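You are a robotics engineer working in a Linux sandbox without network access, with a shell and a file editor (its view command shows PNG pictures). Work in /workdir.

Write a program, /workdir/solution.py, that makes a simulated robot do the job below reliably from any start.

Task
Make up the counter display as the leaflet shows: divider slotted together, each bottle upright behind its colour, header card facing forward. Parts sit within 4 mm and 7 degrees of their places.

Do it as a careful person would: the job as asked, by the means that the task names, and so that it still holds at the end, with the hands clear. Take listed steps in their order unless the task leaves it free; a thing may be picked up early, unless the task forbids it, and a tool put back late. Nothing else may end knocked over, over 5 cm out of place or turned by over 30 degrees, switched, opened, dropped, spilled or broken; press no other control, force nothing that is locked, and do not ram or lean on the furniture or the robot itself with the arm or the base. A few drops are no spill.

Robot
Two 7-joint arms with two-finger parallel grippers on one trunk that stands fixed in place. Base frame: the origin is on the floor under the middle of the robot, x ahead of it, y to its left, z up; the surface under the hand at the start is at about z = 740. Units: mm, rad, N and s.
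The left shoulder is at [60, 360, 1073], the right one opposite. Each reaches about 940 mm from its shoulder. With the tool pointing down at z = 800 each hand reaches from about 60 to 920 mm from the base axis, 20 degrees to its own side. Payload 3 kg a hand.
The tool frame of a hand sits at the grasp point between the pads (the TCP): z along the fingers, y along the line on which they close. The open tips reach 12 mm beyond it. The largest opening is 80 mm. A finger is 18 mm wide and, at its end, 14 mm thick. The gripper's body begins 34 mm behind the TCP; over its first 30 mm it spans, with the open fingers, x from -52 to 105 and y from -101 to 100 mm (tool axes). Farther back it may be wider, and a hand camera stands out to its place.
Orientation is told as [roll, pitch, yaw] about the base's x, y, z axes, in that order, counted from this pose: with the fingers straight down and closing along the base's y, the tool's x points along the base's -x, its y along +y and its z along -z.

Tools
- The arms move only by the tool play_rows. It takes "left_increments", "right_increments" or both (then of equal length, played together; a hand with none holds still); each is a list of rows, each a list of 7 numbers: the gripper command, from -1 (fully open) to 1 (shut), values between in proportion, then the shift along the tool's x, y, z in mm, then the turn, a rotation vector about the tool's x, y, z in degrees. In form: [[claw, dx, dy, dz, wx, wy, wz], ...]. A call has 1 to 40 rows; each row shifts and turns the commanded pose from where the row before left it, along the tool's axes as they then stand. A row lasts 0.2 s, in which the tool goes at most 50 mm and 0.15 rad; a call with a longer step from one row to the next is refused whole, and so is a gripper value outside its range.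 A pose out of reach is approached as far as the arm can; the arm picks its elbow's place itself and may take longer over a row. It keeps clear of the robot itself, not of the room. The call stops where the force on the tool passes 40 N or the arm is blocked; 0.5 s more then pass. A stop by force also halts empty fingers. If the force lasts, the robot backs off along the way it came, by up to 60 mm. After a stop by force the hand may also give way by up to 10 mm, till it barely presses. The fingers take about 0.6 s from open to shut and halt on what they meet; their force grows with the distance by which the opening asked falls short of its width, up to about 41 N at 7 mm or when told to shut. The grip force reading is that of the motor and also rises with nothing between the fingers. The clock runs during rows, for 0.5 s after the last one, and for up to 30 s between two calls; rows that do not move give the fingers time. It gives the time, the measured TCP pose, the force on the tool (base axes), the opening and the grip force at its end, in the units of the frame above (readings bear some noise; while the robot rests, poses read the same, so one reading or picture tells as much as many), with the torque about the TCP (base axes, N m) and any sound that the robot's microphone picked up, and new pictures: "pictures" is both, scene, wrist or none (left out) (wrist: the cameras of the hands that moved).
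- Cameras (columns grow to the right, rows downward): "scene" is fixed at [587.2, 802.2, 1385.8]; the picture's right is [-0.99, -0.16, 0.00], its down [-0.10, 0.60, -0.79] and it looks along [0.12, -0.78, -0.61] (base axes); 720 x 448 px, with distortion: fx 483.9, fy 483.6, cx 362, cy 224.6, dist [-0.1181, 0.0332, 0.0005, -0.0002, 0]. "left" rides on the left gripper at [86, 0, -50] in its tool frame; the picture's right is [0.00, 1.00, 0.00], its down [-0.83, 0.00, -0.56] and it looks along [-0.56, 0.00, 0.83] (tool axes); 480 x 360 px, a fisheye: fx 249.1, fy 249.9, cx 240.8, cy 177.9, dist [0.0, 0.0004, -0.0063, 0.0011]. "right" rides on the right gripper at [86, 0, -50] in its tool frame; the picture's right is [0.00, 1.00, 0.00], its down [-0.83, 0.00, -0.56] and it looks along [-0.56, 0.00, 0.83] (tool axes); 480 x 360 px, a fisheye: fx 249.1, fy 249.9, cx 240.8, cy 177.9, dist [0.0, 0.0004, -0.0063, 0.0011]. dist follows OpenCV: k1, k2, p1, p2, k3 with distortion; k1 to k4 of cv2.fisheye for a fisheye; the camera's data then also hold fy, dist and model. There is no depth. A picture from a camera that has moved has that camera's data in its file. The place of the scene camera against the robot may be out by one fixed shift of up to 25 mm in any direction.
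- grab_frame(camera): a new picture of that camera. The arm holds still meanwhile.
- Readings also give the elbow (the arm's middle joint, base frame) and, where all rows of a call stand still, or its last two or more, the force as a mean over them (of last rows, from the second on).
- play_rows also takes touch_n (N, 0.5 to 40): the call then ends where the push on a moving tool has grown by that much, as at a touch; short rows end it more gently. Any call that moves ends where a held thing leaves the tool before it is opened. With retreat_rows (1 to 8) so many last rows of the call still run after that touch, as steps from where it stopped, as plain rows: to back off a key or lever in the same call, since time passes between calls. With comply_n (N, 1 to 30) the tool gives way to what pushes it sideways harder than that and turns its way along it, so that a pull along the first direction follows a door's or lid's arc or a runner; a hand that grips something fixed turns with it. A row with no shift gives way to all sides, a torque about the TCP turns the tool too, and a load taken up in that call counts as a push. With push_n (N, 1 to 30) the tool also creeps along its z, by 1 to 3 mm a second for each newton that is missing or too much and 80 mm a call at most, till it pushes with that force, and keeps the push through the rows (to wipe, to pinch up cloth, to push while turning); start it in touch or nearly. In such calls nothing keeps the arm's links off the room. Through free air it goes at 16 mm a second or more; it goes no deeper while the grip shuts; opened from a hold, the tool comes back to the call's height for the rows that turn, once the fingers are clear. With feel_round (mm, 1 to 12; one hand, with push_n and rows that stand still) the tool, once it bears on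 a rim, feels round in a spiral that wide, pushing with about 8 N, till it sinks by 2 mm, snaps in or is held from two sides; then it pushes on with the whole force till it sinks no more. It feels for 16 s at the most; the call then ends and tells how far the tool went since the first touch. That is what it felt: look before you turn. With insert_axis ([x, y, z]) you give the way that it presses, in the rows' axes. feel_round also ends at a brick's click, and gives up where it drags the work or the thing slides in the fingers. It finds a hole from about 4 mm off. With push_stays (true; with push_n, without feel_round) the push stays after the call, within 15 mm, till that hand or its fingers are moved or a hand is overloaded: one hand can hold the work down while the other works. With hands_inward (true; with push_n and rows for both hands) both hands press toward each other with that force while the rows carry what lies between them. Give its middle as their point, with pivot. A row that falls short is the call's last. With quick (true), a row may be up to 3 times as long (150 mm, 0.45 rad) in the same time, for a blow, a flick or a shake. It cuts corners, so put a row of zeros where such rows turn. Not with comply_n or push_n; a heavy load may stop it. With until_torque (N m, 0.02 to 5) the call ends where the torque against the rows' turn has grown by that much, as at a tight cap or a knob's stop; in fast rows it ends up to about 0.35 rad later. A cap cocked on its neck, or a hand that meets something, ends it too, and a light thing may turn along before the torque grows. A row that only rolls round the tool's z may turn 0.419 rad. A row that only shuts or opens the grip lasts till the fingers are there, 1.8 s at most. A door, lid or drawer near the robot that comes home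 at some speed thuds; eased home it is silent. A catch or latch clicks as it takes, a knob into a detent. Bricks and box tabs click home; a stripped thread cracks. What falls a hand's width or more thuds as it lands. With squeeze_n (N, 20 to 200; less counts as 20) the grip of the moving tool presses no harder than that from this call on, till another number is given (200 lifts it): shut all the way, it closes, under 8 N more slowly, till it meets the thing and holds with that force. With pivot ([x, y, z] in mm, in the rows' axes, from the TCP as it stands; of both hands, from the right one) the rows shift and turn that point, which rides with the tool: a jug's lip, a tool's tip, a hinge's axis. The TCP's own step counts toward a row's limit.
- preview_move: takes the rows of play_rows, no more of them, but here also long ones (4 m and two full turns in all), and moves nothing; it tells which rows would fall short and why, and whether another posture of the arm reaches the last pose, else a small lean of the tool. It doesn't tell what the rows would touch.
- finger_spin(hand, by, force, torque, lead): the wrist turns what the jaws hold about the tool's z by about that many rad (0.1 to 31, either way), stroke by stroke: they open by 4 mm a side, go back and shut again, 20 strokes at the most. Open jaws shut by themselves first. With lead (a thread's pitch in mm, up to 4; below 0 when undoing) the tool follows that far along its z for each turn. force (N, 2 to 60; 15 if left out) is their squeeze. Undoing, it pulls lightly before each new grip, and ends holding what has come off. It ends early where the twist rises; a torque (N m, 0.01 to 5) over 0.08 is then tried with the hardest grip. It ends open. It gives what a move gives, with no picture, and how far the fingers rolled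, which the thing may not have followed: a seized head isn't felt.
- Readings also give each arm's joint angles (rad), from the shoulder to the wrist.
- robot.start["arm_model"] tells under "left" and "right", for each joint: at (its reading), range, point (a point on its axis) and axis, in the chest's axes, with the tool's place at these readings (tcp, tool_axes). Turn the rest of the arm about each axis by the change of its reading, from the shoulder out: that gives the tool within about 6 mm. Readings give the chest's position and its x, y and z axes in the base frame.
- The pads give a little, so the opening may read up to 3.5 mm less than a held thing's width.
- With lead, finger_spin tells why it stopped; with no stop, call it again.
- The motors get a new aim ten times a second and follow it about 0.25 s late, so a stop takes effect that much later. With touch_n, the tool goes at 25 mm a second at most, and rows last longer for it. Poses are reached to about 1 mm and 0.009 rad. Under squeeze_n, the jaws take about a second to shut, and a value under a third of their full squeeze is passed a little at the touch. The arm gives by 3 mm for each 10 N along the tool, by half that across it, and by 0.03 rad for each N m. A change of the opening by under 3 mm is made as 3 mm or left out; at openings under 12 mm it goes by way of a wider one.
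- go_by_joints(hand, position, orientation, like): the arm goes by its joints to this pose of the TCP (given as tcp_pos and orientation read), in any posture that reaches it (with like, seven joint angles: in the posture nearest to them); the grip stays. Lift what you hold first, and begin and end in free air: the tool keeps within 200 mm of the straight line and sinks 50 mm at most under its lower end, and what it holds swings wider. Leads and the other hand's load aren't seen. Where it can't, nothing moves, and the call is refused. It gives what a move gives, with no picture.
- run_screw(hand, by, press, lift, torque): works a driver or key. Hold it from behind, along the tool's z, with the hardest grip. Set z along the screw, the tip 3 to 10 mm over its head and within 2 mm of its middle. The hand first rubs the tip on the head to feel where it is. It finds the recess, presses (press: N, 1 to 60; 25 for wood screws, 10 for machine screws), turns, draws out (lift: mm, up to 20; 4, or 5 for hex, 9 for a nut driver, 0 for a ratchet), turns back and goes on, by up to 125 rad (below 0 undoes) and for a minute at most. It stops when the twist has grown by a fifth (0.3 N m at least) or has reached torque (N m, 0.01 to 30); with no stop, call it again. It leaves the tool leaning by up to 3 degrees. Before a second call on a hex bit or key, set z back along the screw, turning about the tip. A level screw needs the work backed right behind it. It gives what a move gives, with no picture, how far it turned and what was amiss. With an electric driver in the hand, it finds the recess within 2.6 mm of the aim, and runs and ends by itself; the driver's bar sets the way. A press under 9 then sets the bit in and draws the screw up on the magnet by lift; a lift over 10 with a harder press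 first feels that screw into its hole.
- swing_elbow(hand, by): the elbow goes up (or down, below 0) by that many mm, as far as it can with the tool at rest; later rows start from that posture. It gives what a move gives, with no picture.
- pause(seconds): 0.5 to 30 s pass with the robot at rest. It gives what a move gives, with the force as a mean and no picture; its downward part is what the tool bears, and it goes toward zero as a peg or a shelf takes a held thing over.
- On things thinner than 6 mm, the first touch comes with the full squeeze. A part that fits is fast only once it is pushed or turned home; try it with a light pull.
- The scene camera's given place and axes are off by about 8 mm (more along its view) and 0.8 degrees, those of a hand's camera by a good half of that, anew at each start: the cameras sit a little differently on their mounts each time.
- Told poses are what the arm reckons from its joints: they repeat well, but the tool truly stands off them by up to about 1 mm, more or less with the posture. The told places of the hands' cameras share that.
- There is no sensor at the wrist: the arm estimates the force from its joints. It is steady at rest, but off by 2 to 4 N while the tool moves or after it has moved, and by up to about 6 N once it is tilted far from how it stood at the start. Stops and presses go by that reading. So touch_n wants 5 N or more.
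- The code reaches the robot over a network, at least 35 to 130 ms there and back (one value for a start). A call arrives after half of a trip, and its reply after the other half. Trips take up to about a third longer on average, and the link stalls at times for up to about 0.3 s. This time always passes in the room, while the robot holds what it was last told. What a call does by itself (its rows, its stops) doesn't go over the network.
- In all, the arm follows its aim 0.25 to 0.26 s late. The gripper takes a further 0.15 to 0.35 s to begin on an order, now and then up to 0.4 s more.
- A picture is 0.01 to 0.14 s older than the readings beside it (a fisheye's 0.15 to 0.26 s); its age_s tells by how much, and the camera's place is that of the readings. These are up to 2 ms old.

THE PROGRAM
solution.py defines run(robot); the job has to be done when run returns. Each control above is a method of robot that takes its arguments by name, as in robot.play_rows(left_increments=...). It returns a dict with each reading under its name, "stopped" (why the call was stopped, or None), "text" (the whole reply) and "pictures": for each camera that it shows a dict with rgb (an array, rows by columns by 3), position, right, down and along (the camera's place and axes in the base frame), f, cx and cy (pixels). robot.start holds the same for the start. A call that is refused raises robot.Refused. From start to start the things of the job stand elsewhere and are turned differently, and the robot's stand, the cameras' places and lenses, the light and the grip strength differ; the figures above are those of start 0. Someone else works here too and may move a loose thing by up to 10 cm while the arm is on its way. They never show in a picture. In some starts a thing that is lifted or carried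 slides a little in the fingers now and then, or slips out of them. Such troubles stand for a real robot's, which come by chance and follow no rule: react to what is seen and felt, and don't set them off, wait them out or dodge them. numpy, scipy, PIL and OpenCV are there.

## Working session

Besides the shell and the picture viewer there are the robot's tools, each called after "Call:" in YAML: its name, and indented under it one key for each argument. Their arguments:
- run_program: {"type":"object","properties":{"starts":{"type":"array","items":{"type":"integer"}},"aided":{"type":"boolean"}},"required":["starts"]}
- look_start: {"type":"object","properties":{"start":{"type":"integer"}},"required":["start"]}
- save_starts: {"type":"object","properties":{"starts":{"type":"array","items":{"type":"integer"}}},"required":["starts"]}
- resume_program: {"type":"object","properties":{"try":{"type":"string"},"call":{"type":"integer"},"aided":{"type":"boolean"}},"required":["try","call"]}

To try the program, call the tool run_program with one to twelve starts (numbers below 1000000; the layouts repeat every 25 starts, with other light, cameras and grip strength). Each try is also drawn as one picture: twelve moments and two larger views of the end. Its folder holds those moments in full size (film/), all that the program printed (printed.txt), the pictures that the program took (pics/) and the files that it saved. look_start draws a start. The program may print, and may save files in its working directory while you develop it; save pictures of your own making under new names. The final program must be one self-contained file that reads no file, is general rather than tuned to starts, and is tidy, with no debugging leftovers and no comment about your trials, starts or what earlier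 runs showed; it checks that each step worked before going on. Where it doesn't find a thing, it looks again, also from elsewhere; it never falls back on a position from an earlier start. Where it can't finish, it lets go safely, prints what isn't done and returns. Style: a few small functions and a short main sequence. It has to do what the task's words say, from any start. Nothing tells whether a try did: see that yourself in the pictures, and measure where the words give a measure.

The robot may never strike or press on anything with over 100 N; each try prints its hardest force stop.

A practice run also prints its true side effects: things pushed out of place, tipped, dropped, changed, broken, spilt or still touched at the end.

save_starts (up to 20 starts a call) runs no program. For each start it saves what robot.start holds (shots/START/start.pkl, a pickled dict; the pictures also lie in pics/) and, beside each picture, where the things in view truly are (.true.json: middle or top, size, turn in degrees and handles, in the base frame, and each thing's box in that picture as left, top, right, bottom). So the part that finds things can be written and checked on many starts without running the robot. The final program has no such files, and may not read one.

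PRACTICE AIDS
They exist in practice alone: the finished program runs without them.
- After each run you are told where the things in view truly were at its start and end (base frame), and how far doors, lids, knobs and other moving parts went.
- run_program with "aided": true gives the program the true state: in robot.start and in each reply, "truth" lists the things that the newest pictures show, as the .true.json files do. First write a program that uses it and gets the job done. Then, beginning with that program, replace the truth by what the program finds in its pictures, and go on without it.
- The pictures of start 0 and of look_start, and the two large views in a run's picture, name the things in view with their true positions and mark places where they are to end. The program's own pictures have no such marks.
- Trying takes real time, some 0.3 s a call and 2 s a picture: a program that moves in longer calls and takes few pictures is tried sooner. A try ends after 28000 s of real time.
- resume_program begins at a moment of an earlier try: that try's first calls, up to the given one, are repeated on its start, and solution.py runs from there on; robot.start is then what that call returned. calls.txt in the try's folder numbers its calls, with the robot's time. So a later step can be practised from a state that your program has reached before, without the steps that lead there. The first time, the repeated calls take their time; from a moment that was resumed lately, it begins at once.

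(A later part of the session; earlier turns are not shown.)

View /workdir/v/a.png

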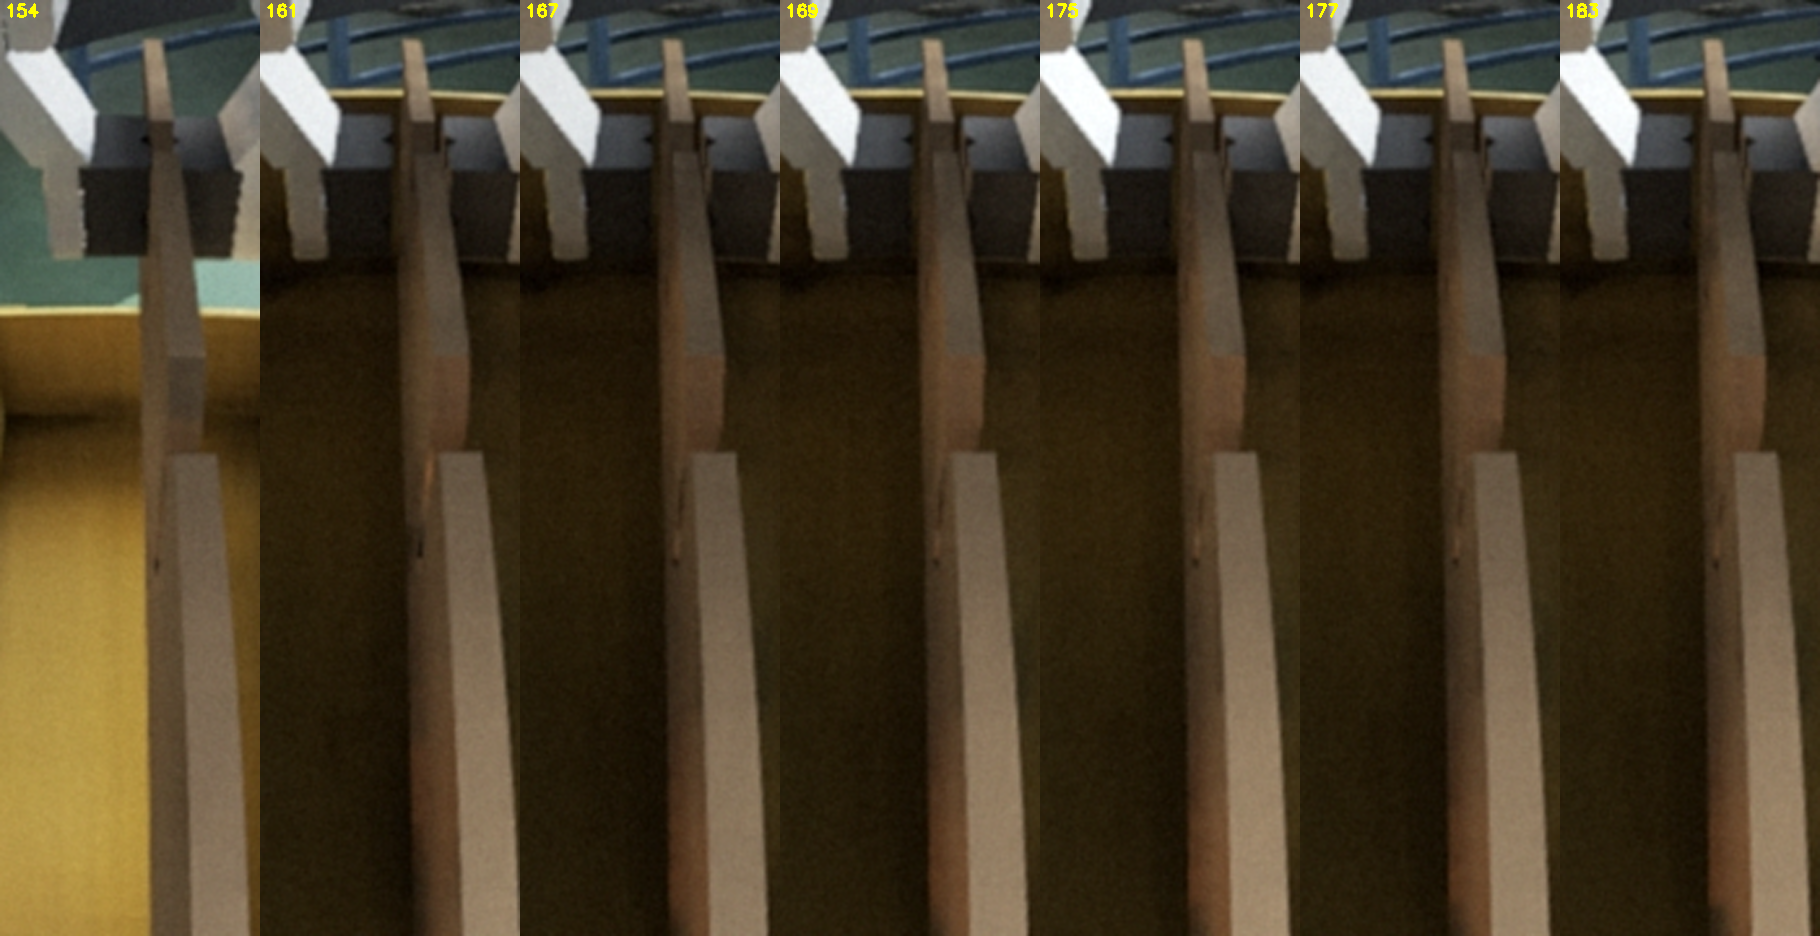

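```bash
cd /workdir && ls && wc -l src/*.py && cat src/p1_geom.py src/p2*.py
```

```text
ba0.py
bots.pkl
build.py
cal10.pkl
cal4.npy
cards.pkl
core.py
dev.py
ed.py
ex1.py
ex2.py
ex3.py
ex4.py
ex5.py
ex6.py
harness.txt
lg
lib0.py
lib1.py
mk.py
mk2.py
mk3.py
mk4.py
mont.py
pics
rect.py
replay.py
rp.py
runs
shots
solution.py
src
src_020
st7.pkl
st_022_start7_680.pkl
stands.pkl
start0
state.py
summ.py
sv
sv.py
t1.py
t10.py
t11.py
t12.py
t13.py
t14.py
t15.py
t16.py
t17.py
t18.py
t2.py
t3.py
t4.py
t5.py
t6.py
t7.py
t8.py
t9.py
t_a.py
t_b.py
t_c.py
tr.py
v
x1.txt
xs.txt
  147 src/p1_geom.py
   84 src/p2_shapes.py
  240 src/p3_vision.py
  172 src/p4_arm.py
  231 src/p5_plan.py
  266 src/p6_find.py
  487 src/p7_job.py
 1627 total
"""Makes up the counter display: divider, bottles behind their colours, header card.

Lengths are in mm and angles in degrees. Poses are 4 x 4 matrices. A hand's frame sits at its TCP
with z up along the wrist, y along the closing line and the camera on its -x side. A thing's frame
sits at the middle of its underside, with x along its length and its front toward -y.
"""
import contextlib
import itertools

import cv2
import numpy as np
from scipy.ndimage import uniform_filter1d
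from scipy.optimize import least_squares
from scipy.spatial import KDTree
from scipy.spatial.transform import Rotation

TABLE = 740.0
X, Y, Z, ROLL, PITCH, YAW = range(6)
ON_TABLE = (X, Y, YAW)


# ---------------------------------------------------------------- geometry

def pose(x=0.0, y=0.0, z=0.0, roll=0.0, pitch=0.0, yaw=0.0):
    matrix = np.eye(4)
    matrix[:3, :3] = Rotation.from_euler('xyz', [roll, pitch, yaw], degrees=True).as_matrix()
    matrix[:3, 3] = x, y, z
    return matrix


def numbers(matrix):
    """The arguments of pose() that give this matrix."""
    return np.r_[matrix[:3, 3], Rotation.from_matrix(matrix[:3, :3]).as_euler('xyz', degrees=True)]


def inverse(matrix):
    return np.linalg.inv(matrix)


def apply(matrix, points):
    return np.asarray(points, float) @ matrix[:3, :3].T + matrix[:3, 3]


def wrap(angle):
    return (angle + 180) % 360 - 180


def heading(matrix):
    """How far a pose, or each of several, is turned about the vertical, apart from its lean."""
    return np.degrees(np.arctan2(matrix[..., 1, 0] - matrix[..., 0, 1], matrix[..., 0, 0] + matrix[..., 1, 1]))


def is_upright(matrix):
    return matrix[2, 2] > 0.998


def apart(first, second):
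    return np.linalg.norm((first - second)[:3, 3])


def at_height(matrix, height):
    return pose(z=height - matrix[2, 3]) @ matrix


def grid(*axes):
    return np.stack(np.meshgrid(*axes, indexing='ij'), -1).reshape(-1, len(axes)).astype(float)


def ring(radius, height, count=12):
    angles = np.arange(count) * 2 * np.pi / count
    return np.c_[radius * np.cos(angles), radius * np.sin(angles), np.full(count, height)]


class Blocks:
    """A rigid shape made of blocks, each given as (x0, x1, y0, y1, z0, z1)."""

    def __init__(self, *blocks):
        limits = np.array(blocks, float).reshape(-1, 3, 2)
        self.low, self.high = limits.min(2), limits.max(2)
        self.points, self.tangents = self._edges()
        self.half_length = self.high[:, 0].max()

    def _edges(self, spacing=2.5):
        points, tangents = [], []
        for low, high, axis in ((*block, axis) for block in zip(self.low, self.high) for axis in range(3)):
            count = max(int((high[axis] - low[axis]) / spacing), 3)
            along = low[axis] + (np.arange(count) + 0.5) * (high[axis] - low[axis]) / count
            across = [k for k in range(3) if k != axis]
            nudges = np.insert(grid([-0.1, 0.1], [-0.1, 0.1]), axis, 0, 1)
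            for corner in grid(*zip(low[across], high[across])):
                line = np.insert(np.tile(corner, (count, 1)), axis, along, 1)
                is_crease = sum(self.depth(line + nudge) > 0 for nudge in nudges) % 2 == 1
                points.append(line[is_crease])
                tangents.append(np.tile(np.eye(3)[axis], (is_crease.sum(), 1)))
        return np.concatenate(points), np.concatenate(tangents)

    def depth(self, points):
        """How far each point lies inside the shape (below 0: outside)."""
        return np.minimum(points[..., None, :] - self.low, self.high - points[..., None, :]).min(-1).max(-1)

    def hides(self, eye, points, margin=-0.1):
        rays = (points - eye)[:, None, :] + 1e-9
        first, second = (self.low - margin - eye) / rays, (self.high + margin - eye) / rays
        enter, leave = np.minimum(first, second).max(2), np.maximum(first, second).min(2)
        return ((enter < leave) & (enter < 1) & (leave > 0)).any(1)

    def outline(self, eye):
        seen = ~self.hides(eye, self.points)
        return self.points[seen], self.tangents[seen]


class Lathe:
    """A round shape given by its profile of (radius, height) and the circles that show on it."""

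    def __init__(self, profile, circles):
        self.profile = np.array(profile, float)
        self.circles = circles
        self.points = np.concatenate([ring(radius, height, 8) for radius, height in self.profile])

    def hides(self, eye, points, margin=-0.3):
        heights = np.arange(0.5, self.profile[-1, 1], 1.5)
        radii = np.interp(heights, self.profile[:, 1], self.profile[:, 0]) + margin
        rays = points - eye
        share = (heights - eye[2]) / (rays[:, 2:] + 1e-9)
        off_axis = np.hypot(eye[0] + share * rays[:, :1], eye[1] + share * rays[:, 1:2])
        return ((off_axis < radii) & (share > 0) & (share < 1)).any(1)

    def outline(self, eye):
        points, tangents = [], []
        bearing, distance = np.arctan2(eye[1], eye[0]), np.hypot(eye[0], eye[1])
        for (r0, z0), (r1, z1) in zip(self.profile, self.profile[1:]):
            share = np.arange(1, z1 - z0 - 0.5, 1.5)[:, None] / max(z1 - z0, 1)
            cosine = (r0 + (r1 - r0) / max(z1 - z0, 1) * (eye[2] - z0)) / distance
            for side in (-1, 1) if abs(cosine) < 1 else ():
                angle = bearing + side * np.arccos(cosine)
                foot, top = (np.array([r * np.cos(angle), r * np.sin(angle), z]) for r, z in ((r0, z0), (r1, z1)))
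                points.append(foot + share * (top - foot))
                tangents.append(np.tile((top - foot) / np.linalg.norm(top - foot), (len(share), 1)))
        for radius, height in self.circles:
            circle = ring(radius, height, int(4 * radius))
            points.append(circle)
            tangents.append(np.cross([0, 0, 1 / radius], circle))
        points, tangents = np.concatenate(points), np.concatenate(tangents)
        seen = ~self.hides(eye, points)
        return points[seen], tangents[seen]


# ---------------------------------------------------------------- the things and the hand

BOX = Blocks((-92.5, 92.5, -50.5, 50.5, 0, 4), (-92.5, 92.5, -50.5, -47.5, 0, 50), (-92.5, 92.5, 40.5, 43.5, 0, 50),
             (-92.5, -89.5, -50.5, 50.5, 0, 50), (89.5, 92.5, -50.5, 50.5, 0, 50), (-89.5, 89.5, 47.5, 50.5, 0, 62))
FLOOR, RIM, MIDLINE, PITCH_OF_CELLS, POCKET = 4.0, 50.0, -3.5, 45.3, 45.5
COLUMNS = PITCH_OF_CELLS * np.array([-1.5, -0.5, 0.5, 1.5])
ROWS = MIDLINE + 22.75, MIDLINE - 22.75

SLOTS = -110, -55, 0, 55, 110
STAND = Blocks((-30, 30, -130, 130, 0, 8),
               *((-30, 30, y + side * 1.8, y + side * 9.5, 8, 24) for y in SLOTS for side in (-1, 1)))
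SHORT = Blocks((-43, 43, -1.5, 1.5, 29, 58), (-43, -2, -1.5, 1.5, 0, 58), (2, 43, -1.5, 1.5, 0, 58))
LONG = Blocks((-88.5, 88.5, -1.5, 1.5, 0, 29),
              *((x0, x1, -1.5, 1.5, 0, 58) for x0, x1 in ((-88.5, -47.3), (-43.3, -2), (2, 43.3), (47.3, 88.5))))
HEADER = Blocks((-88.5, 88.5, -1.5, 1.5, 0, 170))
BOTTLE = Lathe([(18, 0), (20, 3), (20, 71), (18.5, 77), (14.4, 81.5), (14.4, 97), (5.8, 97.1), (2.3, 114)],
               [(19.5, 2.5), (20.2, 20.7), (20.2, 56.7), (14.4, 97), (5.8, 97.2), (2.3, 114)])
COLOURS = 'pink', 'white', 'orange', 'blue'
BOTTLE_COLOURS = *COLOURS, 'purple'

# Where each part stands in the stand, where it belongs in the box, and where the hand holds it.
CARDS = {'short strip 1': SHORT, 'short strip 2': SHORT, 'short strip 3': SHORT, 'long strip': LONG, 'header': HEADER}
PLACES = {'long strip': pose(0, MIDLINE, FLOOR), 'header': pose(0, POCKET, FLOOR),
          'short strip 1': pose(0, MIDLINE, FLOOR, yaw=90),
          'short strip 2': pose(-PITCH_OF_CELLS, MIDLINE, FLOOR, yaw=90),
          'short strip 3': pose(PITCH_OF_CELLS, MIDLINE, FLOOR, yaw=90)}
GRIPS = {SHORT: pose(21, 0, 47), LONG: pose(56, 0, 47), HEADER: pose(-40, 0, 155), BOTTLE: pose(0, 0, 93.5)}

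# A bottle on its side and a strip laid flat, in a frame on the table under their middle.
LYING, FLAT = pose(-57, 0, 20, pitch=90), pose(0, 29, 1.5, roll=90)

# The header stands too close behind the long strip for the hand. Slid aside, it rests with one corner on the table.
HEADER_ASIDE = pose(-30, SLOTS[4], 8, pitch=-3.3) @ pose(-50)

# The room that a hand needs on its way down, and the room that the box needs while it is slid.
HAND_ROOM = Blocks((-32, 32, -112, 112, 31, 400), (-44, 44, -112, 112, 42, 400), (0, 63, -34, 34, 42, 400),
                   (-116, 0, -31, 31, 30, 400), (-19, 19, -48, 48, -14, 400))
BOX_ROOM = Blocks((-104, 104, -62, 62, -200, 400))
LOAD_ROOMS = {SHORT: Blocks((-60, 60, -17, 17, -15, 70)), LONG: Blocks((-105, 105, -17, 17, -15, 70)),
              HEADER: Blocks((-105, 105, -17, 17, -15, 180)), BOTTLE: Blocks((-34, 34, -34, 34, -12, 120))}


def hand_in_view(gap):
    """What a hand's own camera sees of it at this opening: the palm and the fingers."""
    half = gap / 2
    fingers = [(-width, width, side * half, side * (half + thick), low, high) for side in (-1, 1)
               for width, thick, low, high in ((10, 16, -12, 8), (11, 22, 8, 16), (12, 30, 16, 34))]
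    return Blocks((-20, 20, -101, 101, 34, 105), *fingers)


def border(half_length, half_width, height):
    return np.r_[grid(np.arange(-half_length, half_length + 1, 8), [-half_width, half_width], [height]),
                 grid([-half_length, half_length], np.arange(-half_width, half_width + 1, 8), [height])]


# Colour patterns: (colour, weight, points at one height). The box's yellow counts as orange. A point is 'clear'
# if any view shows the table through it.
BOX_PATTERN = [*(('orange', 0.5, grid(np.arange(-84, 85, 8), np.arange(-42, 43, 7), [z])) for z in (5, 45)),
               *(('orange', -0.5, border(104, 62, z)) for z in (5, 45))]
STAND_PATTERN = [('brown', 0.25, grid(np.arange(-24, 25, 8), np.arange(-124, 101, 8), [5])),
                 ('clear', 0.25, border(46, 146, 0)), ('brown', -0.15, border(42, 142, 5)),
                 ('brown', 0.1, grid(np.arange(-36, 37, 8), SLOTS[:3], [55])),
                 ('brown', 0.08, grid(np.arange(-80, 81, 8), SLOTS[3:4], [55])),
                 ('orange', 0.15, grid(np.arange(-80, 81, 8), SLOTS[4:], [75])),
                 ('white', 0.08, grid(np.arange(-80, 81, 8), SLOTS[4:], [160]))]


def standing_pattern(colour):
    return [(colour, 0.5, ring(13, 66)), (colour, 0.4, ring(9, 88)), ('white', 0.1, ring(2, 104)),
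            ('table', -0.5, ring(10, 6)), ('clear', -0.3, ring(7, 76)), (colour, -0.3, ring(30, 66, 24)),
            ('clear', 0.2, ring(32, 0, 24)), ('clear', 0.4, ring(30, 66, 24))]


def lying_pattern(colour):
    def stripe(start, end):
        return grid(np.arange(start, end, 5), [-7, 0, 7], [26])
    return [(colour, 0.25, stripe(-52, -41)), ('white', 0.2, stripe(-22, -6)), (colour, 0.5, stripe(6, 37)),
            ('table', -0.6, stripe(-52, 37)), (colour, -0.3, border(68, 32, 20)), ('clear', 0.55, border(68, 32, 20))]


def flat_pattern(strip):
    return [('brown', 0.5, grid(np.arange(6 - strip.half_length, strip.half_length - 5, 6), np.arange(-24, 25, 6), [3])),
            ('clear', 0.3, border(strip.half_length + 10, 39, 0)), ('brown', -0.3, border(strip.half_length + 10, 39, 0))]
```

```bash
cd /workdir && cat src/p3*.py src/p4*.py
```

```text
# ---------------------------------------------------------------- seeing

HUES = {'table': (-0.095, 0.02), 'white': (0.0, 0.015), 'brown': (0.075, 0.115), 'orange': (0.09, 0.215),
        'pink': (0.13, 0.02), 'purple': (0.10, -0.11), 'blue': (-0.13, -0.18)}


def hue_of(rgb):
    red, green, blue = np.moveaxis(rgb, -1, 0)
    return np.stack([red - green, (red + green) / 2 - blue], -1) / (red + green + blue + 20)[..., None]


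class View:
    """A picture of a hand's fisheye camera, with the camera's corrected pose."""

    def __init__(self, picture, mount, blockers):
        self.lens = picture
        self.told = np.eye(4)
        self.told[:3] = np.transpose([picture[key] for key in ('right', 'down', 'along', 'position')])
        self.camera = self.told @ mount
        self.blockers = blockers
        self.rgb = picture['rgb'].astype(np.float32)
        self.smooth = cv2.GaussianBlur(self.rgb, (0, 0), 0.6)
        hues = hue_of(self.smooth)
        self.warmth = np.tanh((hues @ np.float32([1.5, 1]) - 0.04) / 0.2)
        nearest = np.linalg.norm(hues[:, :, None] - np.float32(list(HUES.values())), axis=3).argmin(2)
        self.masks = {name: np.float32(nearest == index) for index, name in enumerate(HUES)}
        self.masks['white'] *= self.smooth.mean(2) > 0.75 * np.median(self.smooth)
        self.unexplained = np.ones_like(self.warmth)

    def project(self, points, camera=None):
        x, y, z = apply(inverse(self.camera if camera is None else camera), points).T
        radius = np.hypot(x, y) + 1e-9
        angle = np.arctan2(radius, z)
        scale = angle * np.polyval([*self.lens['dist'][::-1], 1], np.minimum(angle, 1.3) ** 2) / radius
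        return np.c_[self.lens['cx'] + self.lens['f'] * x * scale, self.lens['cy'] + self.lens['fy'] * y * scale]

    def sees(self, points, blockers=()):
        pixels = self.project(points)
        rows, columns = self.rgb.shape[:2]
        seen = ((pixels > 4) & (pixels < (columns - 5, rows - 5))).all(1)
        seen &= np.linalg.norm(pixels - (columns / 2, rows / 2), axis=1) < 0.53 * columns
        for shape, place in (*self.blockers, *blockers):
            local = inverse(place)
            seen[seen] = ~shape.hides(apply(local, self.camera[:3, 3]), apply(local, points[seen]), 0.7)
        return seen

    def share(self, colour, points):
        """How many of these points, of those in the picture, show this colour (0 to 1)."""
        points = points[self.sees(points)]
        return float(sample(self.masks[colour], self.project(points)[None]).mean()) if len(points) else 0.0

    def erase(self, shape, place):
        """Leaves a thing that has been found out of later searches, so that it isn't taken for another."""
        hull = cv2.convexHull(np.int32(self.project(apply(place, shape.points)).clip(-999, 999)))
        cv2.fillConvexPoly(self.unexplained, hull, 0)
        cv2.polylines(self.unexplained, [hull], True, 0, 5)

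    def outline(self, shape, place, blockers=()):
        """The points of the shape's edges that this view shows and their directions, in the shape's frame."""
        points, tangents = shape.outline(apply(inverse(place), self.camera[:3, 3]))
        seen = self.sees(apply(place, points), blockers)
        return points[seen], tangents[seen]


def sample(image, pixels):
    pixels = pixels.astype(np.float32)
    return cv2.remap(image, pixels[..., 0], pixels[..., 1], cv2.INTER_LINEAR, borderMode=cv2.BORDER_REPLICATE)


def silhouette(view, shape, place, points, tangents):
    """Those edge points that have the shape on one side only, directed so that it is always the same side."""
    eye = apply(inverse(place), view.camera[:3, 3])
    side = np.cross(tangents, points - eye)
    side *= 0.5 / (np.linalg.norm(side, axis=1, keepdims=True) + 1e-9)
    left, right = (shape.hides(eye, eye + 9 * (points + sign * side - eye)) for sign in (1, -1))
    return points[left != right], (tangents * np.where(left, -1, 1)[:, None])[left != right]


def edge_profiles(view, shape, place, free, blockers, width, by_colour):
    """Edge strength across each visible edge point, how far each free number moves it across, and its direction.

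    With by_colour, only the border between a yellow or brown shape and its background counts.
    """
    points, tangents = view.outline(shape, place, blockers)
    if by_colour:
        points, tangents = silhouette(view, shape, place, points, tangents)
    if len(points) < 12:
        return None
    pixels = view.project(apply(place, points))
    along = view.project(apply(place, points + tangents)) - pixels
    normals = along[:, ::-1] * (1, -1) / (np.linalg.norm(along, axis=1, keepdims=True) + 1e-9)
    nudges = [view.project(apply(shifted(place, [axis], 0.1), points)) for axis in free]
    slopes = np.transpose([((nudged - pixels) * normals).sum(1) / 0.1 for nudged in nudges])
    across = pixels[:, None] + np.arange(-width - 0.5, width + 0.6, 0.25)[:, None] * normals[:, None]
    if by_colour:
        warmth = sample(view.warmth, across)
        contrast = np.maximum(warmth[:, :-4] - warmth[:, 4:], 0)
    else:
        colours = sample(view.smooth, across)
        change = uniform_filter1d(colours[:, 4:] - colours[:, :-4], 3, axis=0)
        contrast = np.linalg.norm(change, axis=2) / (np.linalg.norm(colours[:, 2:-2], axis=2) + 40)
    return contrast / (contrast + 0.1), slopes, tangents


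def shifted(place, axes, amounts):
    change = np.zeros(6)
    change[list(axes)] = amounts
    return place @ pose(*change)


def search_edges(view, shape, place, spans, blockers=(), by_colour=False):
    """The pose within the spans (a dict by axis) at which the shape's edges lie best on those of the picture."""
    width = 30
    found = edge_profiles(view, shape, place, spans, blockers, width, by_colour)
    if found is None:
        return place
    strength, slopes, _ = (each[::1 + len(found[0]) // 250] for each in found)
    strength = strength - uniform_filter1d(strength, 29, axis=1)
    limits = np.array(list(spans.values()), float)
    steps = np.maximum(1 / (np.percentile(np.abs(slopes), 80, axis=0) + 1e-6), limits / 14)
    trials = grid(*(np.arange(-count, count + 1) for count in limits // steps)) * steps
    columns = np.clip(np.rint((trials @ slopes.T + width) * 4).astype(int), 0, 8 * width)
    return shifted(place, spans, trials[strength[np.arange(len(slopes)), columns].sum(1).argmax()])


def fit(view, shape, place, free, blockers=(), by_colour=False):
    """Fits the free numbers of the pose to the picture. Gives the pose and the share of edges that match."""
    for tolerance in (8, 6, 4, 2, 1) if by_colour else (1.2, 0.9, 0.7, 0.5, 0.5):
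        width = int(2 + 2 * tolerance)
        found = edge_profiles(view, shape, place, free, blockers, width, by_colour)
        if found is None:
            return place, 0.0
        strength, slopes, _ = found
        offsets = np.arange(1 - 4 * width, 4 * width) / 4
        before, here, after = strength[:, :-2], strength[:, 1:-1], strength[:, 2:]
        appeal = here * (here >= before) * (here > after) * np.exp(-0.5 * (offsets / (2 * tolerance)) ** 2)
        best = np.arange(len(here)), appeal.argmax(1)
        error = offsets[best[1]] + ((after - before) / (8 * (2 * here - before - after) + 1e-9))[best].clip(-0.2, 0.2)
        weighted = slopes.T * appeal[best] / (1 + (error / tolerance) ** 2)
        place = shifted(place, free, np.linalg.solve(weighted @ slopes + 0.02 * np.eye(len(free)), weighted @ error))
    return place, float(np.mean((np.abs(error) < 0.9) & (appeal[best] > 0.15)))


def best(results):
    """Of several (pose, quality) pairs, the one of the highest quality."""
    return max(results, key=lambda result: result[1])


def agreement(view, shape, place, blockers):
    """How well the picture bears out a yellow or brown thing at this pose, along its worse direction (0 to 1)."""
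    shares = []
    for by_colour in (False, True):
        found = edge_profiles(view, shape, place, [X], blockers, 4, by_colour)
        if found is None:
            return 0.0
        strength, _, tangents = found
        near, far = strength[:, 11:22].max(1), strength.max(1) * 0.8 if by_colour else strength[:, [10, 22]].mean(1)
        matched = near > np.maximum(far, 0.2)
        shares.append(min((matched[along].sum() + 2) / (along.sum() + 4) for along in np.abs(tangents.T[:2]) > 0.9))
    return float(np.mean(shares))


def calibrate(sightings, box):
    """The camera's mounting error and the box's pose that best explain the sightings, and the mean misfit in pixels.

    A sighting is a view, points of the box and the pixels at which that view shows them.
    """
    def misfit(guess):
        mount, place = pose(*guess[:6]), pose(*guess[6:8], TABLE, yaw=guess[8])
        errors = [view.project(apply(place, points), view.told @ mount) - pixels for view, points, pixels in sightings]
        return np.r_[np.concatenate(errors).ravel(), guess[:3] * 0.4, guess[3:6] * 4]

    result = least_squares(misfit, np.r_[np.zeros(6), numbers(box)[[X, Y, YAW]]], loss='cauchy', f_scale=0.5)
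    return pose(*result.x[:6]), pose(*result.x[6:8], TABLE, yaw=result.x[8]), float(np.abs(result.fun).mean())


class Plan:
    """The colours that the views show over a patch of the table, as maps by colour and height."""

    def __init__(self, views, low, high, step):
        self.views, self.step = views, step
        self.xs, self.ys = (np.arange(a, b, step) for a, b in zip(low, high))
        self.pixels, self.voices, self.maps = {}, {}, {}

    def layer(self, colour, height):
        if height not in self.pixels:
            points = grid(self.xs, self.ys, [TABLE + height])
            self.pixels[height] = [view.project(points).reshape(len(self.xs), -1, 2) for view in self.views]
            self.voices[height] = np.array([sample(view.unexplained, pixels) * view.sees(points).reshape(len(self.xs), -1)
                                            for view, pixels in zip(self.views, self.pixels[height])])
        if (colour, height) not in self.maps:
            voices = self.voices[height]
            votes = voices * [sample(view.masks['table' if colour == 'clear' else colour], pixels)
                              for view, pixels in zip(self.views, self.pixels[height])]
            self.maps[colour, height] = (np.maximum(votes.max(0), 0.7 - voices.sum(0)) if colour == 'clear' else
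                                         votes.sum(0) / np.maximum(voices.sum(0), min(len(self.views), 1.5)))
        return self.maps[colour, height]

    def scores(self, pattern, yaw):
        """How well the pattern, a list of (colour, weight, points at one height), fits at each place."""
        total = 0
        for colour, weight, points in pattern:
            cells = np.rint(apply(pose(yaw=yaw), points)[:, :2] / self.step).astype(int)
            half = np.abs(cells).max()
            kernel = np.zeros((2 * half + 1, 2 * half + 1), np.float32)
            np.add.at(kernel, tuple((cells + half).T), weight / len(cells))
            total += cv2.filter2D(self.layer(colour, points[0, 2]), -1, kernel, borderType=cv2.BORDER_CONSTANT)
        margin = int(30 / self.step)
        return np.pad(total[margin:-margin, margin:-margin], margin)

    def best(self, pattern, yaws):
        """The pose on the table at which the pattern fits best, and its score."""
        scores = np.array([self.scores(pattern, yaw) for yaw in yaws])
        turn, row, column = np.unravel_index(scores.argmax(), scores.shape)
        return pose(self.xs[row], self.ys[column], TABLE, yaw=yaws[turn]), float(scores.max())

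    def bottles(self, yaws):
        """The bottles on the patch as (colour, pose), those that stand before those that lie at these yaws."""
        kinds = [(colour, standing_pattern(colour), 0, pose()) for colour in BOTTLE_COLOURS]
        kinds += [(colour, lying_pattern(colour), yaw, LYING) for colour in BOTTLE_COLOURS for yaw in yaws]
        scores, found = np.array([self.scores(pattern, yaw) for _, pattern, yaw, _ in kinds]), []
        standing = scores[:len(BOTTLE_COLOURS)]
        standing[standing > 1.08] += 0.15
        while scores.max() > 1.08:
            kind, row, column = np.unravel_index(scores.argmax(), scores.shape)
            colour, _, yaw, posture = kinds[kind]
            place = pose(self.xs[row], self.ys[column], TABLE, yaw=yaw) @ posture
            log('  seen', colour, place[:2, 3], yaw if posture is LYING else '', float(scores.max()))  #D
            found.append((colour, place))
            for x, y, _ in apply(place, grid([0], [0], [15, 57, 90])):
                scores[:, np.hypot(self.xs[:, None] - x, self.ys - y) < 38] = 0
        return found

    def fixtures(self):
        """Points on the large things that hide the table in every view, such as the leaflet, which leans back."""
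        size = int(135 / self.step)
        hidden = cv2.morphologyEx(np.uint8(self.layer('clear', 0) < 0.5), cv2.MORPH_OPEN, np.ones((size, size), np.uint8))
        depth = cv2.distanceTransform(hidden, cv2.DIST_L2, 3).ravel() * self.step
        return np.c_[grid(self.xs, self.ys), TABLE + 30 + 2 * depth][(depth > 0) & (depth < 75)][::5]

# ---------------------------------------------------------------- moving

class Unfinished(Exception):
    """A step that could not be done."""


class Setback(Exception):
    """Something that calls for another attempt at a step."""


class Arm:
    """One arm with its gripper, its camera and what it holds."""

    def __init__(self, robot, side):
        self.robot, self.side, self.other = robot, side, None
        self.outward = 1 if side == 'left' else -1
        self.shoulder = np.array([60, 360 * self.outward, 1073])
        self.aside = pose(400, 500 * self.outward, 1060)
        self.mount = np.eye(4)
        self.claw = -1.0
        self.load = self.in_hand = None
        self.glances = itertools.cycle((0, 30, -30))
        self.read(robot.start)
        self.aim = self.pose

    def read(self, reply):
        self.pose = pose(*reply[self.side + '_tcp_pos'], *np.degrees(reply[self.side + '_orientation']))
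        self.gap = reply[self.side + '_finger_gap']

    def bearing(self, hands):
        return np.degrees(np.arctan2(hands[..., 1, 3] - self.shoulder[1], hands[..., 0, 3] - self.shoulder[0]))

    def twist(self, hands):
        """How far the wrist is turned from the middle of its range at these hand poses."""
        return wrap(heading(hands) - self.bearing(hands) + 45 * self.outward)

    def wrist(self, hands):
        """Where the forearm ends at these hand poses: behind the hand and off its axis, toward the shoulder."""
        axis = hands[..., :3, 2]
        to_shoulder = self.shoulder - hands[..., :3, 3]
        radial = to_shoulder - (to_shoulder * axis).sum(-1, keepdims=True) * axis
        return hands[..., :3, 3] + 207 * axis + 88 * radial / np.linalg.norm(radial, axis=-1, keepdims=True)

    def strain(self, hands, margin=0):
        """How far these hand poses lie beyond the arm's comfortable reach and twist (0 where they don't)."""
        stretch = np.linalg.norm(self.wrist(hands) - self.shoulder, axis=-1)
        return np.maximum(stretch + margin - 700, 0) + np.maximum(np.abs(self.twist(hands)) - 155, 0)

    def within_reach(self, hand):
        """The nearest pose to this one that the arm takes comfortably."""
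        hand = hand.copy()
        for _ in range(150):
            twist = self.twist(hand)
            hand[:3, :3] = pose(yaw=np.clip(twist, -154, 154) - twist)[:3, :3] @ hand[:3, :3]
            if self.strain(hand) == 0:
                break
            hand[:2, 3] += (self.shoulder[:2] - hand[:2, 3]) * 0.004
        return hand

    def way(self, start, end, step):
        """Poses from start to end, with the wrist turning the way round that its range allows."""
        def parts(hand):
            lean = Rotation.from_matrix((hand @ pose(yaw=-heading(hand)))[:3, :3]).as_rotvec(degrees=True)
            return np.r_[hand[:3, 3], lean[:2], self.twist(hand) + self.bearing(hand) - 45 * self.outward]

        def whole(x, y, z, about_x, about_y, yaw):
            lean = Rotation.from_rotvec([about_x, about_y, 0], degrees=True).as_matrix()
            hand = pose(x, y, z, yaw=yaw)
            hand[:3, :3] = lean @ hand[:3, :3]
            return hand

        first, last = parts(start), parts(end)
        count = max(np.linalg.norm((last - first)[:3]) / step, np.abs(last - first)[3:].sum() / min(8, step / 2), 1)
        return [whole(*each) for each in np.linspace(first, last, int(np.ceil(count)) + 1)[1:]]

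    def is_at(self, hand):
        return np.abs(numbers(inverse(hand) @ self.pose) * (1, 1, 1, 3, 3, 3)).max() < 3.5

    def move(self, *targets, step=40, **options):
        """Moves through the targets in straight lines. Tells whether it got there without a stop."""
        path = [self.aim]
        for target in targets:
            path += self.way(path[-1], target, step)
        for first in range(0, len(path) - 1, 40):
            piece, rows = path[first:first + 41], []
            for before, after in zip(piece, piece[1:]):
                change = inverse(before) @ after
                turn = Rotation.from_matrix(change[:3, :3]).as_rotvec(degrees=True)
                rows.append([self.claw, *(np.r_[change[:3, 3], turn] * (-1, 1, -1, -1, 1, -1)).tolist()])
            reply = self.robot.play_rows(**{self.side + '_increments': rows}, **options)
            self.read(reply)
            error = numbers(inverse(piece[-1]) @ self.pose)
            astray = bool(reply['stopped']) or not self.is_at(piece[-1])
            self.aim = self.pose if astray else piece[-1] @ pose(*0.25 * error)
            log(' ', self.side[0], numbers(piece[-1]), 'e', error, 'g', self.gap, 'F', reply[self.side + '_ft_force'], reply['stopped'] or ('ASTRAY' if astray else ''))  #D
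            if self.load and self.claw == 1 and self.gap < 1.5:
                self.load = None
                raise Setback(f'something slipped out of the {self.side} hand')
            if astray:
                return False
        return True

    def go(self, *targets, step=40):
        """A move through free air, which has to arrive."""
        if not self.move(*targets, step=step):
            nearest = np.argmin([apart(target, self.pose) for target in targets])
            if not self.move(*targets[nearest:], step=step):
                raise Unfinished(f'the {self.side} arm is held up')

    def open(self, gap, **options):
        if self.claw != 1 - gap / 40:
            self.claw = 1 - gap / 40
            self.move(self.aim, **options)

    def rise(self, height, step=40):
        if self.aim[2, 3] < height - 2:
            self.go(self.within_reach(at_height(self.aim, height)), step=step)

    def get_ready(self, gap):
        """Opens the empty hand so far, once it is above everything on the table."""
        self.rise(990)
        self.open(gap)

    def is_near(self, target):
        """Whether the target lies just about straight above or below the hand."""
        offset = np.abs(target - self.aim)
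        return offset[:2, 3].max() < 8 and offset[:3, :3].max() < 0.1

    def swing(self, hand):
        """Goes by the joints to a pose high over the table, so that the elbow comes back to its place on top."""
        posture = -self.outward * self.bearing(hand), 20, 0, 105, 0, 70, self.outward * self.twist(hand) - 45
        with contextlib.suppress(self.robot.Refused):
            self.read(self.robot.go_by_joints(hand=self.side, position=hand[:3, 3].tolist(),
                                              orientation=np.radians(numbers(hand)[3:]).tolist(),
                                              like=np.radians(posture).tolist()))
            self.aim = self.pose
        log(' ', self.side[0], 'swing', numbers(hand), 'e', numbers(inverse(hand) @ self.pose), '' if self.is_at(hand) else 'MISSED')  #D
        if not self.is_at(hand):
            self.go(hand)

    def travel(self, target):
        """Goes up, over everything on the table, and down to the target, with the other arm out of the way."""
        if target is not self.aside:
            self.other.park()
        height, step = 1035 if self.load is HEADER else 990, 30 if self.load else 40
        above = self.within_reach(at_height(target, max(height, target[2, 3])))
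        if not self.is_near(target):
            self.rise(height, step)
            if self.load:
                self.go(above, step=step)
            else:
                self.swing(above)
        if not self.is_at(target):
            self.go(target, step=step)

    def park(self):
        if apart(self.pose, self.aside) > 10:
            self.travel(self.aside)

    def look(self):
        self.robot.pause(seconds=0.5)
        picture = self.robot.grab_frame(camera=self.side)['pictures'][self.side]
        return View(picture, self.mount, [(hand_in_view(self.gap), self.pose)])

    def carried(self):
        return [(self.load, self.pose @ self.in_hand)] if self.load else []

    def holding(self, place):
        """The hand pose at which the load has this pose."""
        return place @ inverse(self.in_hand)
```

```bash
cd /workdir && cat src/p5*.py
```

```text
# ---------------------------------------------------------------- what is where

class Holder:
    """The box or the stand: its pose, and the poses in its frame of the parts that are in it."""

    def __init__(self, name, shape, pattern):
        self.name, self.shape, self.pattern = name, shape, pattern
        self.place = self.home = self.settled = None
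        self.parts, self.shifted = {}, False

    def contents(self, but=None):
        return [(CARDS.get(name, BOTTLE), self.place @ local) for name, local in self.parts.items() if name != but]

    def things(self, but=None):
        return [(self.shape, self.place)] * (self is not but) + self.contents(but)


class Bottle:
    def __init__(self, colour, place):
        self.colour, self.place = colour, place

    def middle(self):
        return self.place @ pose(z=57)


class Scene:
    """What is known of the table."""

    def __init__(self):
        self.box, self.stand = Holder('box', BOX, BOX_PATTERN), Holder('stand', STAND, STAND_PATTERN)
        self.stand.parts = {name: pose(0, y, 8) for name, y in zip(CARDS, SLOTS)}
        self.bottles, self.misses, self.handled, self.homes = [], [], set(), {}
        self.labels = self.spots = self.fixtures = None

    def missing(self, colour):
        """How many bottles of this colour are neither in the box nor known to be on the table."""
        placed = [self.labels[cell[1]] for cell in self.box.parts if cell not in CARDS]
        return len(ROWS) - (placed + [bottle.colour for bottle in self.bottles]).count(colour)

    def loose(self, but=None):
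        return [(BOTTLE, bottle.place) for bottle in self.bottles if bottle is not but]

    def things(self, but=None):
        """Everything as (shape, pose) pairs, but for one holder, part or bottle."""
        return self.box.things(but) + self.stand.things(but) + self.loose(but)

    def obstacles(self, but=None):
        return np.r_[cloud(self.things(but)), self.fixtures]


def cloud(things):
    """Points that stand for these (shape, pose) pairs as obstacles."""
    return np.concatenate([np.empty((0, 3)), *(apply(place, shape.points[::1 if shape is BOTTLE else 5])
                                               for shape, place in things)])


def crowding(room, places, obstacles):
    """How deep the obstacle points reach into the room at each of these poses."""
    centres = places[..., :2, 3].reshape(-1, 2)
    near = obstacles[((obstacles[:, :2] > centres.min(0) - 190) & (obstacles[:, :2] < centres.max(0) + 190)).all(1)]
    local = (near - places[..., None, :3, 3]) @ places[..., :3, :3]
    return room.depth(local).max(-1, initial=0)


def trouble(arm, hands, obstacles, lift=0, margin=0):
    """0 for hand poses that the arm reaches, also that much higher, without touching anything."""
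    hands = np.asarray(hands)
    low_enough = obstacles[obstacles[:, 2] > hands[..., 2, 3].min() - 45]
    wrist_room = np.linalg.norm(low_enough - arm.wrist(hands)[..., None, :], axis=-1).min(-1, initial=70)
    return (np.maximum(arm.strain(hands, margin), arm.strain(pose(z=lift) @ hands, margin))
            + crowding(HAND_ROOM, hands, low_enough) + 70 - wrist_room)


def facing(arm, place):
    """This place, turned along the arm's bearing."""
    return pose(*place[:3, 3], yaw=arm.bearing(place))


def low_way(arm, scene, target):
    """Hand poses that take the load to the target, rising no sooner and no higher than the things in its way ask."""
    obstacles, height = scene.obstacles(), arm.aim[2, 3]
    level = np.array([arm.aim, *arm.way(arm.aim, at_height(target, height), 25)])
    way = [arm.aim]
    for index in range(1, len(level)):
        for height in np.arange(height, 1060, 10):
            ahead = np.array([at_height(hand, height) for hand in level[index - 1:index + 2]])
            loads = ahead @ arm.in_hand
            lowest = min(apply(load, arm.load.points)[:, 2].min() for load in loads)
            if (lowest > TABLE + 8 and crowding(HAND_ROOM, ahead, obstacles).max() == 0
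                    and crowding(LOAD_ROOMS[arm.load], loads, obstacles).max() == 0):
                break
        if index == len(level) - 1:
            height = max(height, target[2, 3])
        way += [at_height(way[-1], height)] * int(height > way[-1][2, 3] + 1) + [at_height(level[index], height)]
    return [arm.within_reach(hand) for hand in way[1:]] + [target]


def card_places(name):
    """The poses in the box that will do for this card."""
    return [PLACES[name]] if name == 'header' else [PLACES[name], PLACES[name] @ pose(yaw=180)]


def cell_places(row, column):
    """The poses of a bottle in a cell that put the fingers between its neighbours, the camera in front first."""
    return [pose(COLUMNS[column], ROWS[row], FLOOR, yaw=yaw) for yaw in (45, 135, -45, -135)]


def entries(shape, places):
    """For each of these poses in the box, the hand poses that put a thing there: at the end, and tipped on the way in."""
    tipped = pose(pitch=4 * np.sign(GRIPS[shape][0, 3]))
    return np.array([[place @ GRIPS[shape], place @ tipped @ GRIPS[shape]] for place in places])


def jobs_at_box(scene, left, right):
    """For each arm, the hand poses in the box's frame that it still needs, as groups of equally good choices."""
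    cards = [entries(CARDS[name], (card_places(name) * 2)[:2]) for name in CARDS if name not in scene.box.parts]
    cells = [entries(BOTTLE, cell_places(row, column)[:2])[:, :1] for row in (0, 1) for column in (0, 3)]
    return (left, np.array(cards)), (right, np.array(cells))


def between(start, end, count=7):
    first, last = numbers(start), numbers(end)
    last[YAW] = first[YAW] + wrap(last[YAW] - first[YAW])
    return np.array([pose(*each) for each in np.linspace(first, last, count)])


WALL_GRIPS = [pose(x, y, z, yaw=yaw + turn) for turn in (0, 180) for x, y, z, yaw in (
    *((x, -49, 47, 0) for x in COLUMNS[[1, 2, 0, 3]]), *((x, y, 47, 90) for x in (-91, 91) for y in ROWS),
    *((x, 49, 63, 0) for x in COLUMNS))]


def box_drag(arms, start, end, obstacles):
    """An arm and a grip on a wall by which the box can be slid from start to end, or None."""
    way = between(start, end)
    squeezed = crowding(BOX_ROOM, way, obstacles)
    if squeezed.max() > squeezed[0] + 1:
        return None
    for grip, arm in itertools.product(WALL_GRIPS, arms):
        hands = way @ grip
        if np.ptp(arm.twist(hands)) < 180 and arm.strain(hands).max() == 0 and trouble(arm, hands, obstacles, 130).max() == 0:
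            return arm, grip
    return None


def plan_box(scene, left, right, obstacles):
    """The least move of the box after which both arms have reach and room to fill it.

    Gives the trouble that remains, the box's pose, and the arm and grip that slide it there (none: it stays).
    """
    needs, free = jobs_at_box(scene, left, right), [arm for arm in (left, right) if not arm.load]
    start = scene.box.place
    x, y, _, _, _, yaw = numbers(start)
    front = cloud([(BOX, scene.box.home), (STAND, scene.stand.home), *scene.loose()])[:, 0].min() - 40

    def remaining(box):
        return (sum(trouble(arm, box @ hands, obstacles, 120, 6).max(2).min(1).max() for arm, hands in needs)
                + max(front - apply(box, BOX.points[::20])[:, 0].min(), 0))

    best, least = (start, ()), remaining(start) - 4
    moves = grid(np.arange(-260, 21, 10), np.arange(-200, 201, 10), np.arange(-90, 91, 15))
    efforts = (np.hypot(*moves.T[:2]) + 0.8 * np.abs(moves[:, 2])) / 40
    for effort, (dx, dy, turn) in zip(np.sort(efforts), moves[efforts.argsort()]):
        if effort >= least:
            break
        if max(np.hypot(x + dx - arm.shoulder[0], y + dy - arm.shoulder[1]) for arm in (left, right)) > 800:
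            continue
        box = pose(x + dx, y + dy, TABLE, yaw=yaw + turn)
        if effort + sum(arm.strain(box @ hands, 6).max(2).min(1).max() for arm, hands in needs) < least:
            cost = effort + remaining(box)
            if cost < least and (drag := box_drag(free, start, box, obstacles)):
                best, least = (box, drag), cost
    log('plan', numbers(best[0] @ inverse(pose(x, y, TABLE)))[5] - yaw, (best[0] - start)[:2, 3], remaining(best[0]))  #D
    return remaining(best[0]), *best


def plan_stand(stand, left):
    """Where the stand has to be, drawn along its length, for the left arm to reach all that is in it."""
    grips = np.array([place @ GRIPS[HEADER] for place in (pose(0, SLOTS[4], 8), HEADER_ASIDE)])
    for pull in (0, *range(20, 220, 10)):
        place = stand.place @ pose(y=-pull)
        if left.strain(pose(z=120) @ place @ grips).max() <= (0 if pull else 5):
            break
    return place


def cap_grip(lean):
    """The hand on a bottle's cap, leaning so far from its axis, with the fingertips clear of the bottle's shoulder."""
    angle = np.radians(abs(lean))
    return pose(z=81.5 + 12 * np.cos(angle) + 9 * np.sin(angle), pitch=lean)


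def bottle_grip(arm, place, obstacles):
    """The best hand pose for a bottle at this pose, and its drawback: 0 for the best kind of grip without trouble.

    A standing bottle is best taken from above; for a far one the hand leans toward the robot. A lying one is best
    taken aslant from its tip, since it can then be stood up at once, and else from above.
    """
    if is_upright(place):
        options = [(lean / 100, facing(arm, place) @ pose(yaw=turn) @ cap_grip(lean)) for lean in range(0, 45, 5)
                   for turn in ((180, 165, 195, 150, 210) if lean else (0, 30, -30, 60, -60, 90, -90))]
    else:
        aslant = pose(z=1.5) @ place @ cap_grip(-45)
        options = [(2 * (abs(arm.twist(aslant)) > 110), aslant),
                   *((1, place @ pose(z=z, pitch=-90) @ pose(yaw=turn)) for z in (50, 25, 90) for turn in (0, 180))]
    drawbacks, hands = map(np.array, zip(*options))
    drawbacks = drawbacks + trouble(arm, hands, obstacles, 50)
    return hands[drawbacks.argmin()], drawbacks.min()


def resting_places(arm, spot):
    """The poses on a spot that the load can be given: upright if the hold allows, else a bottle's tip toward the robot."""
    spot = facing(arm, pose(*spot, TABLE))
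    if arm.in_hand[2, 2] > 0.5:
        return [spot @ pose(yaw=turn) for turn in (heading(arm.aim) - arm.bearing(arm.aim), 0, 180)]
    return [spot @ pose(yaw=turn) @ (LYING if arm.load is BOTTLE else FLAT) for turn in (180, 135, 225)]


def free_place(arm, scene, near, keep_from):
    """Where to put the load down, so that the hand has room now and a bottle is easily taken again later."""
    obstacles = scene.obstacles()
    footprints = KDTree(obstacles[:, :2])
    for spot in sorted(scene.spots, key=lambda spot: np.linalg.norm(spot - near[:2, 3])):
        if any(np.linalg.norm(spot - other[:2, 3]) < 220 for other in keep_from):
            continue
        for place in resting_places(arm, spot):
            if (footprints.query(apply(place, arm.load.points)[:, :2])[0].min() > 25
                    and trouble(arm, arm.holding(place), obstacles, 50) == 0
                    and (arm.load is not BOTTLE or bottle_grip(arm, place, obstacles)[1] == 0)):
                return place
    raise Unfinished('there is no free spot on the table')
```

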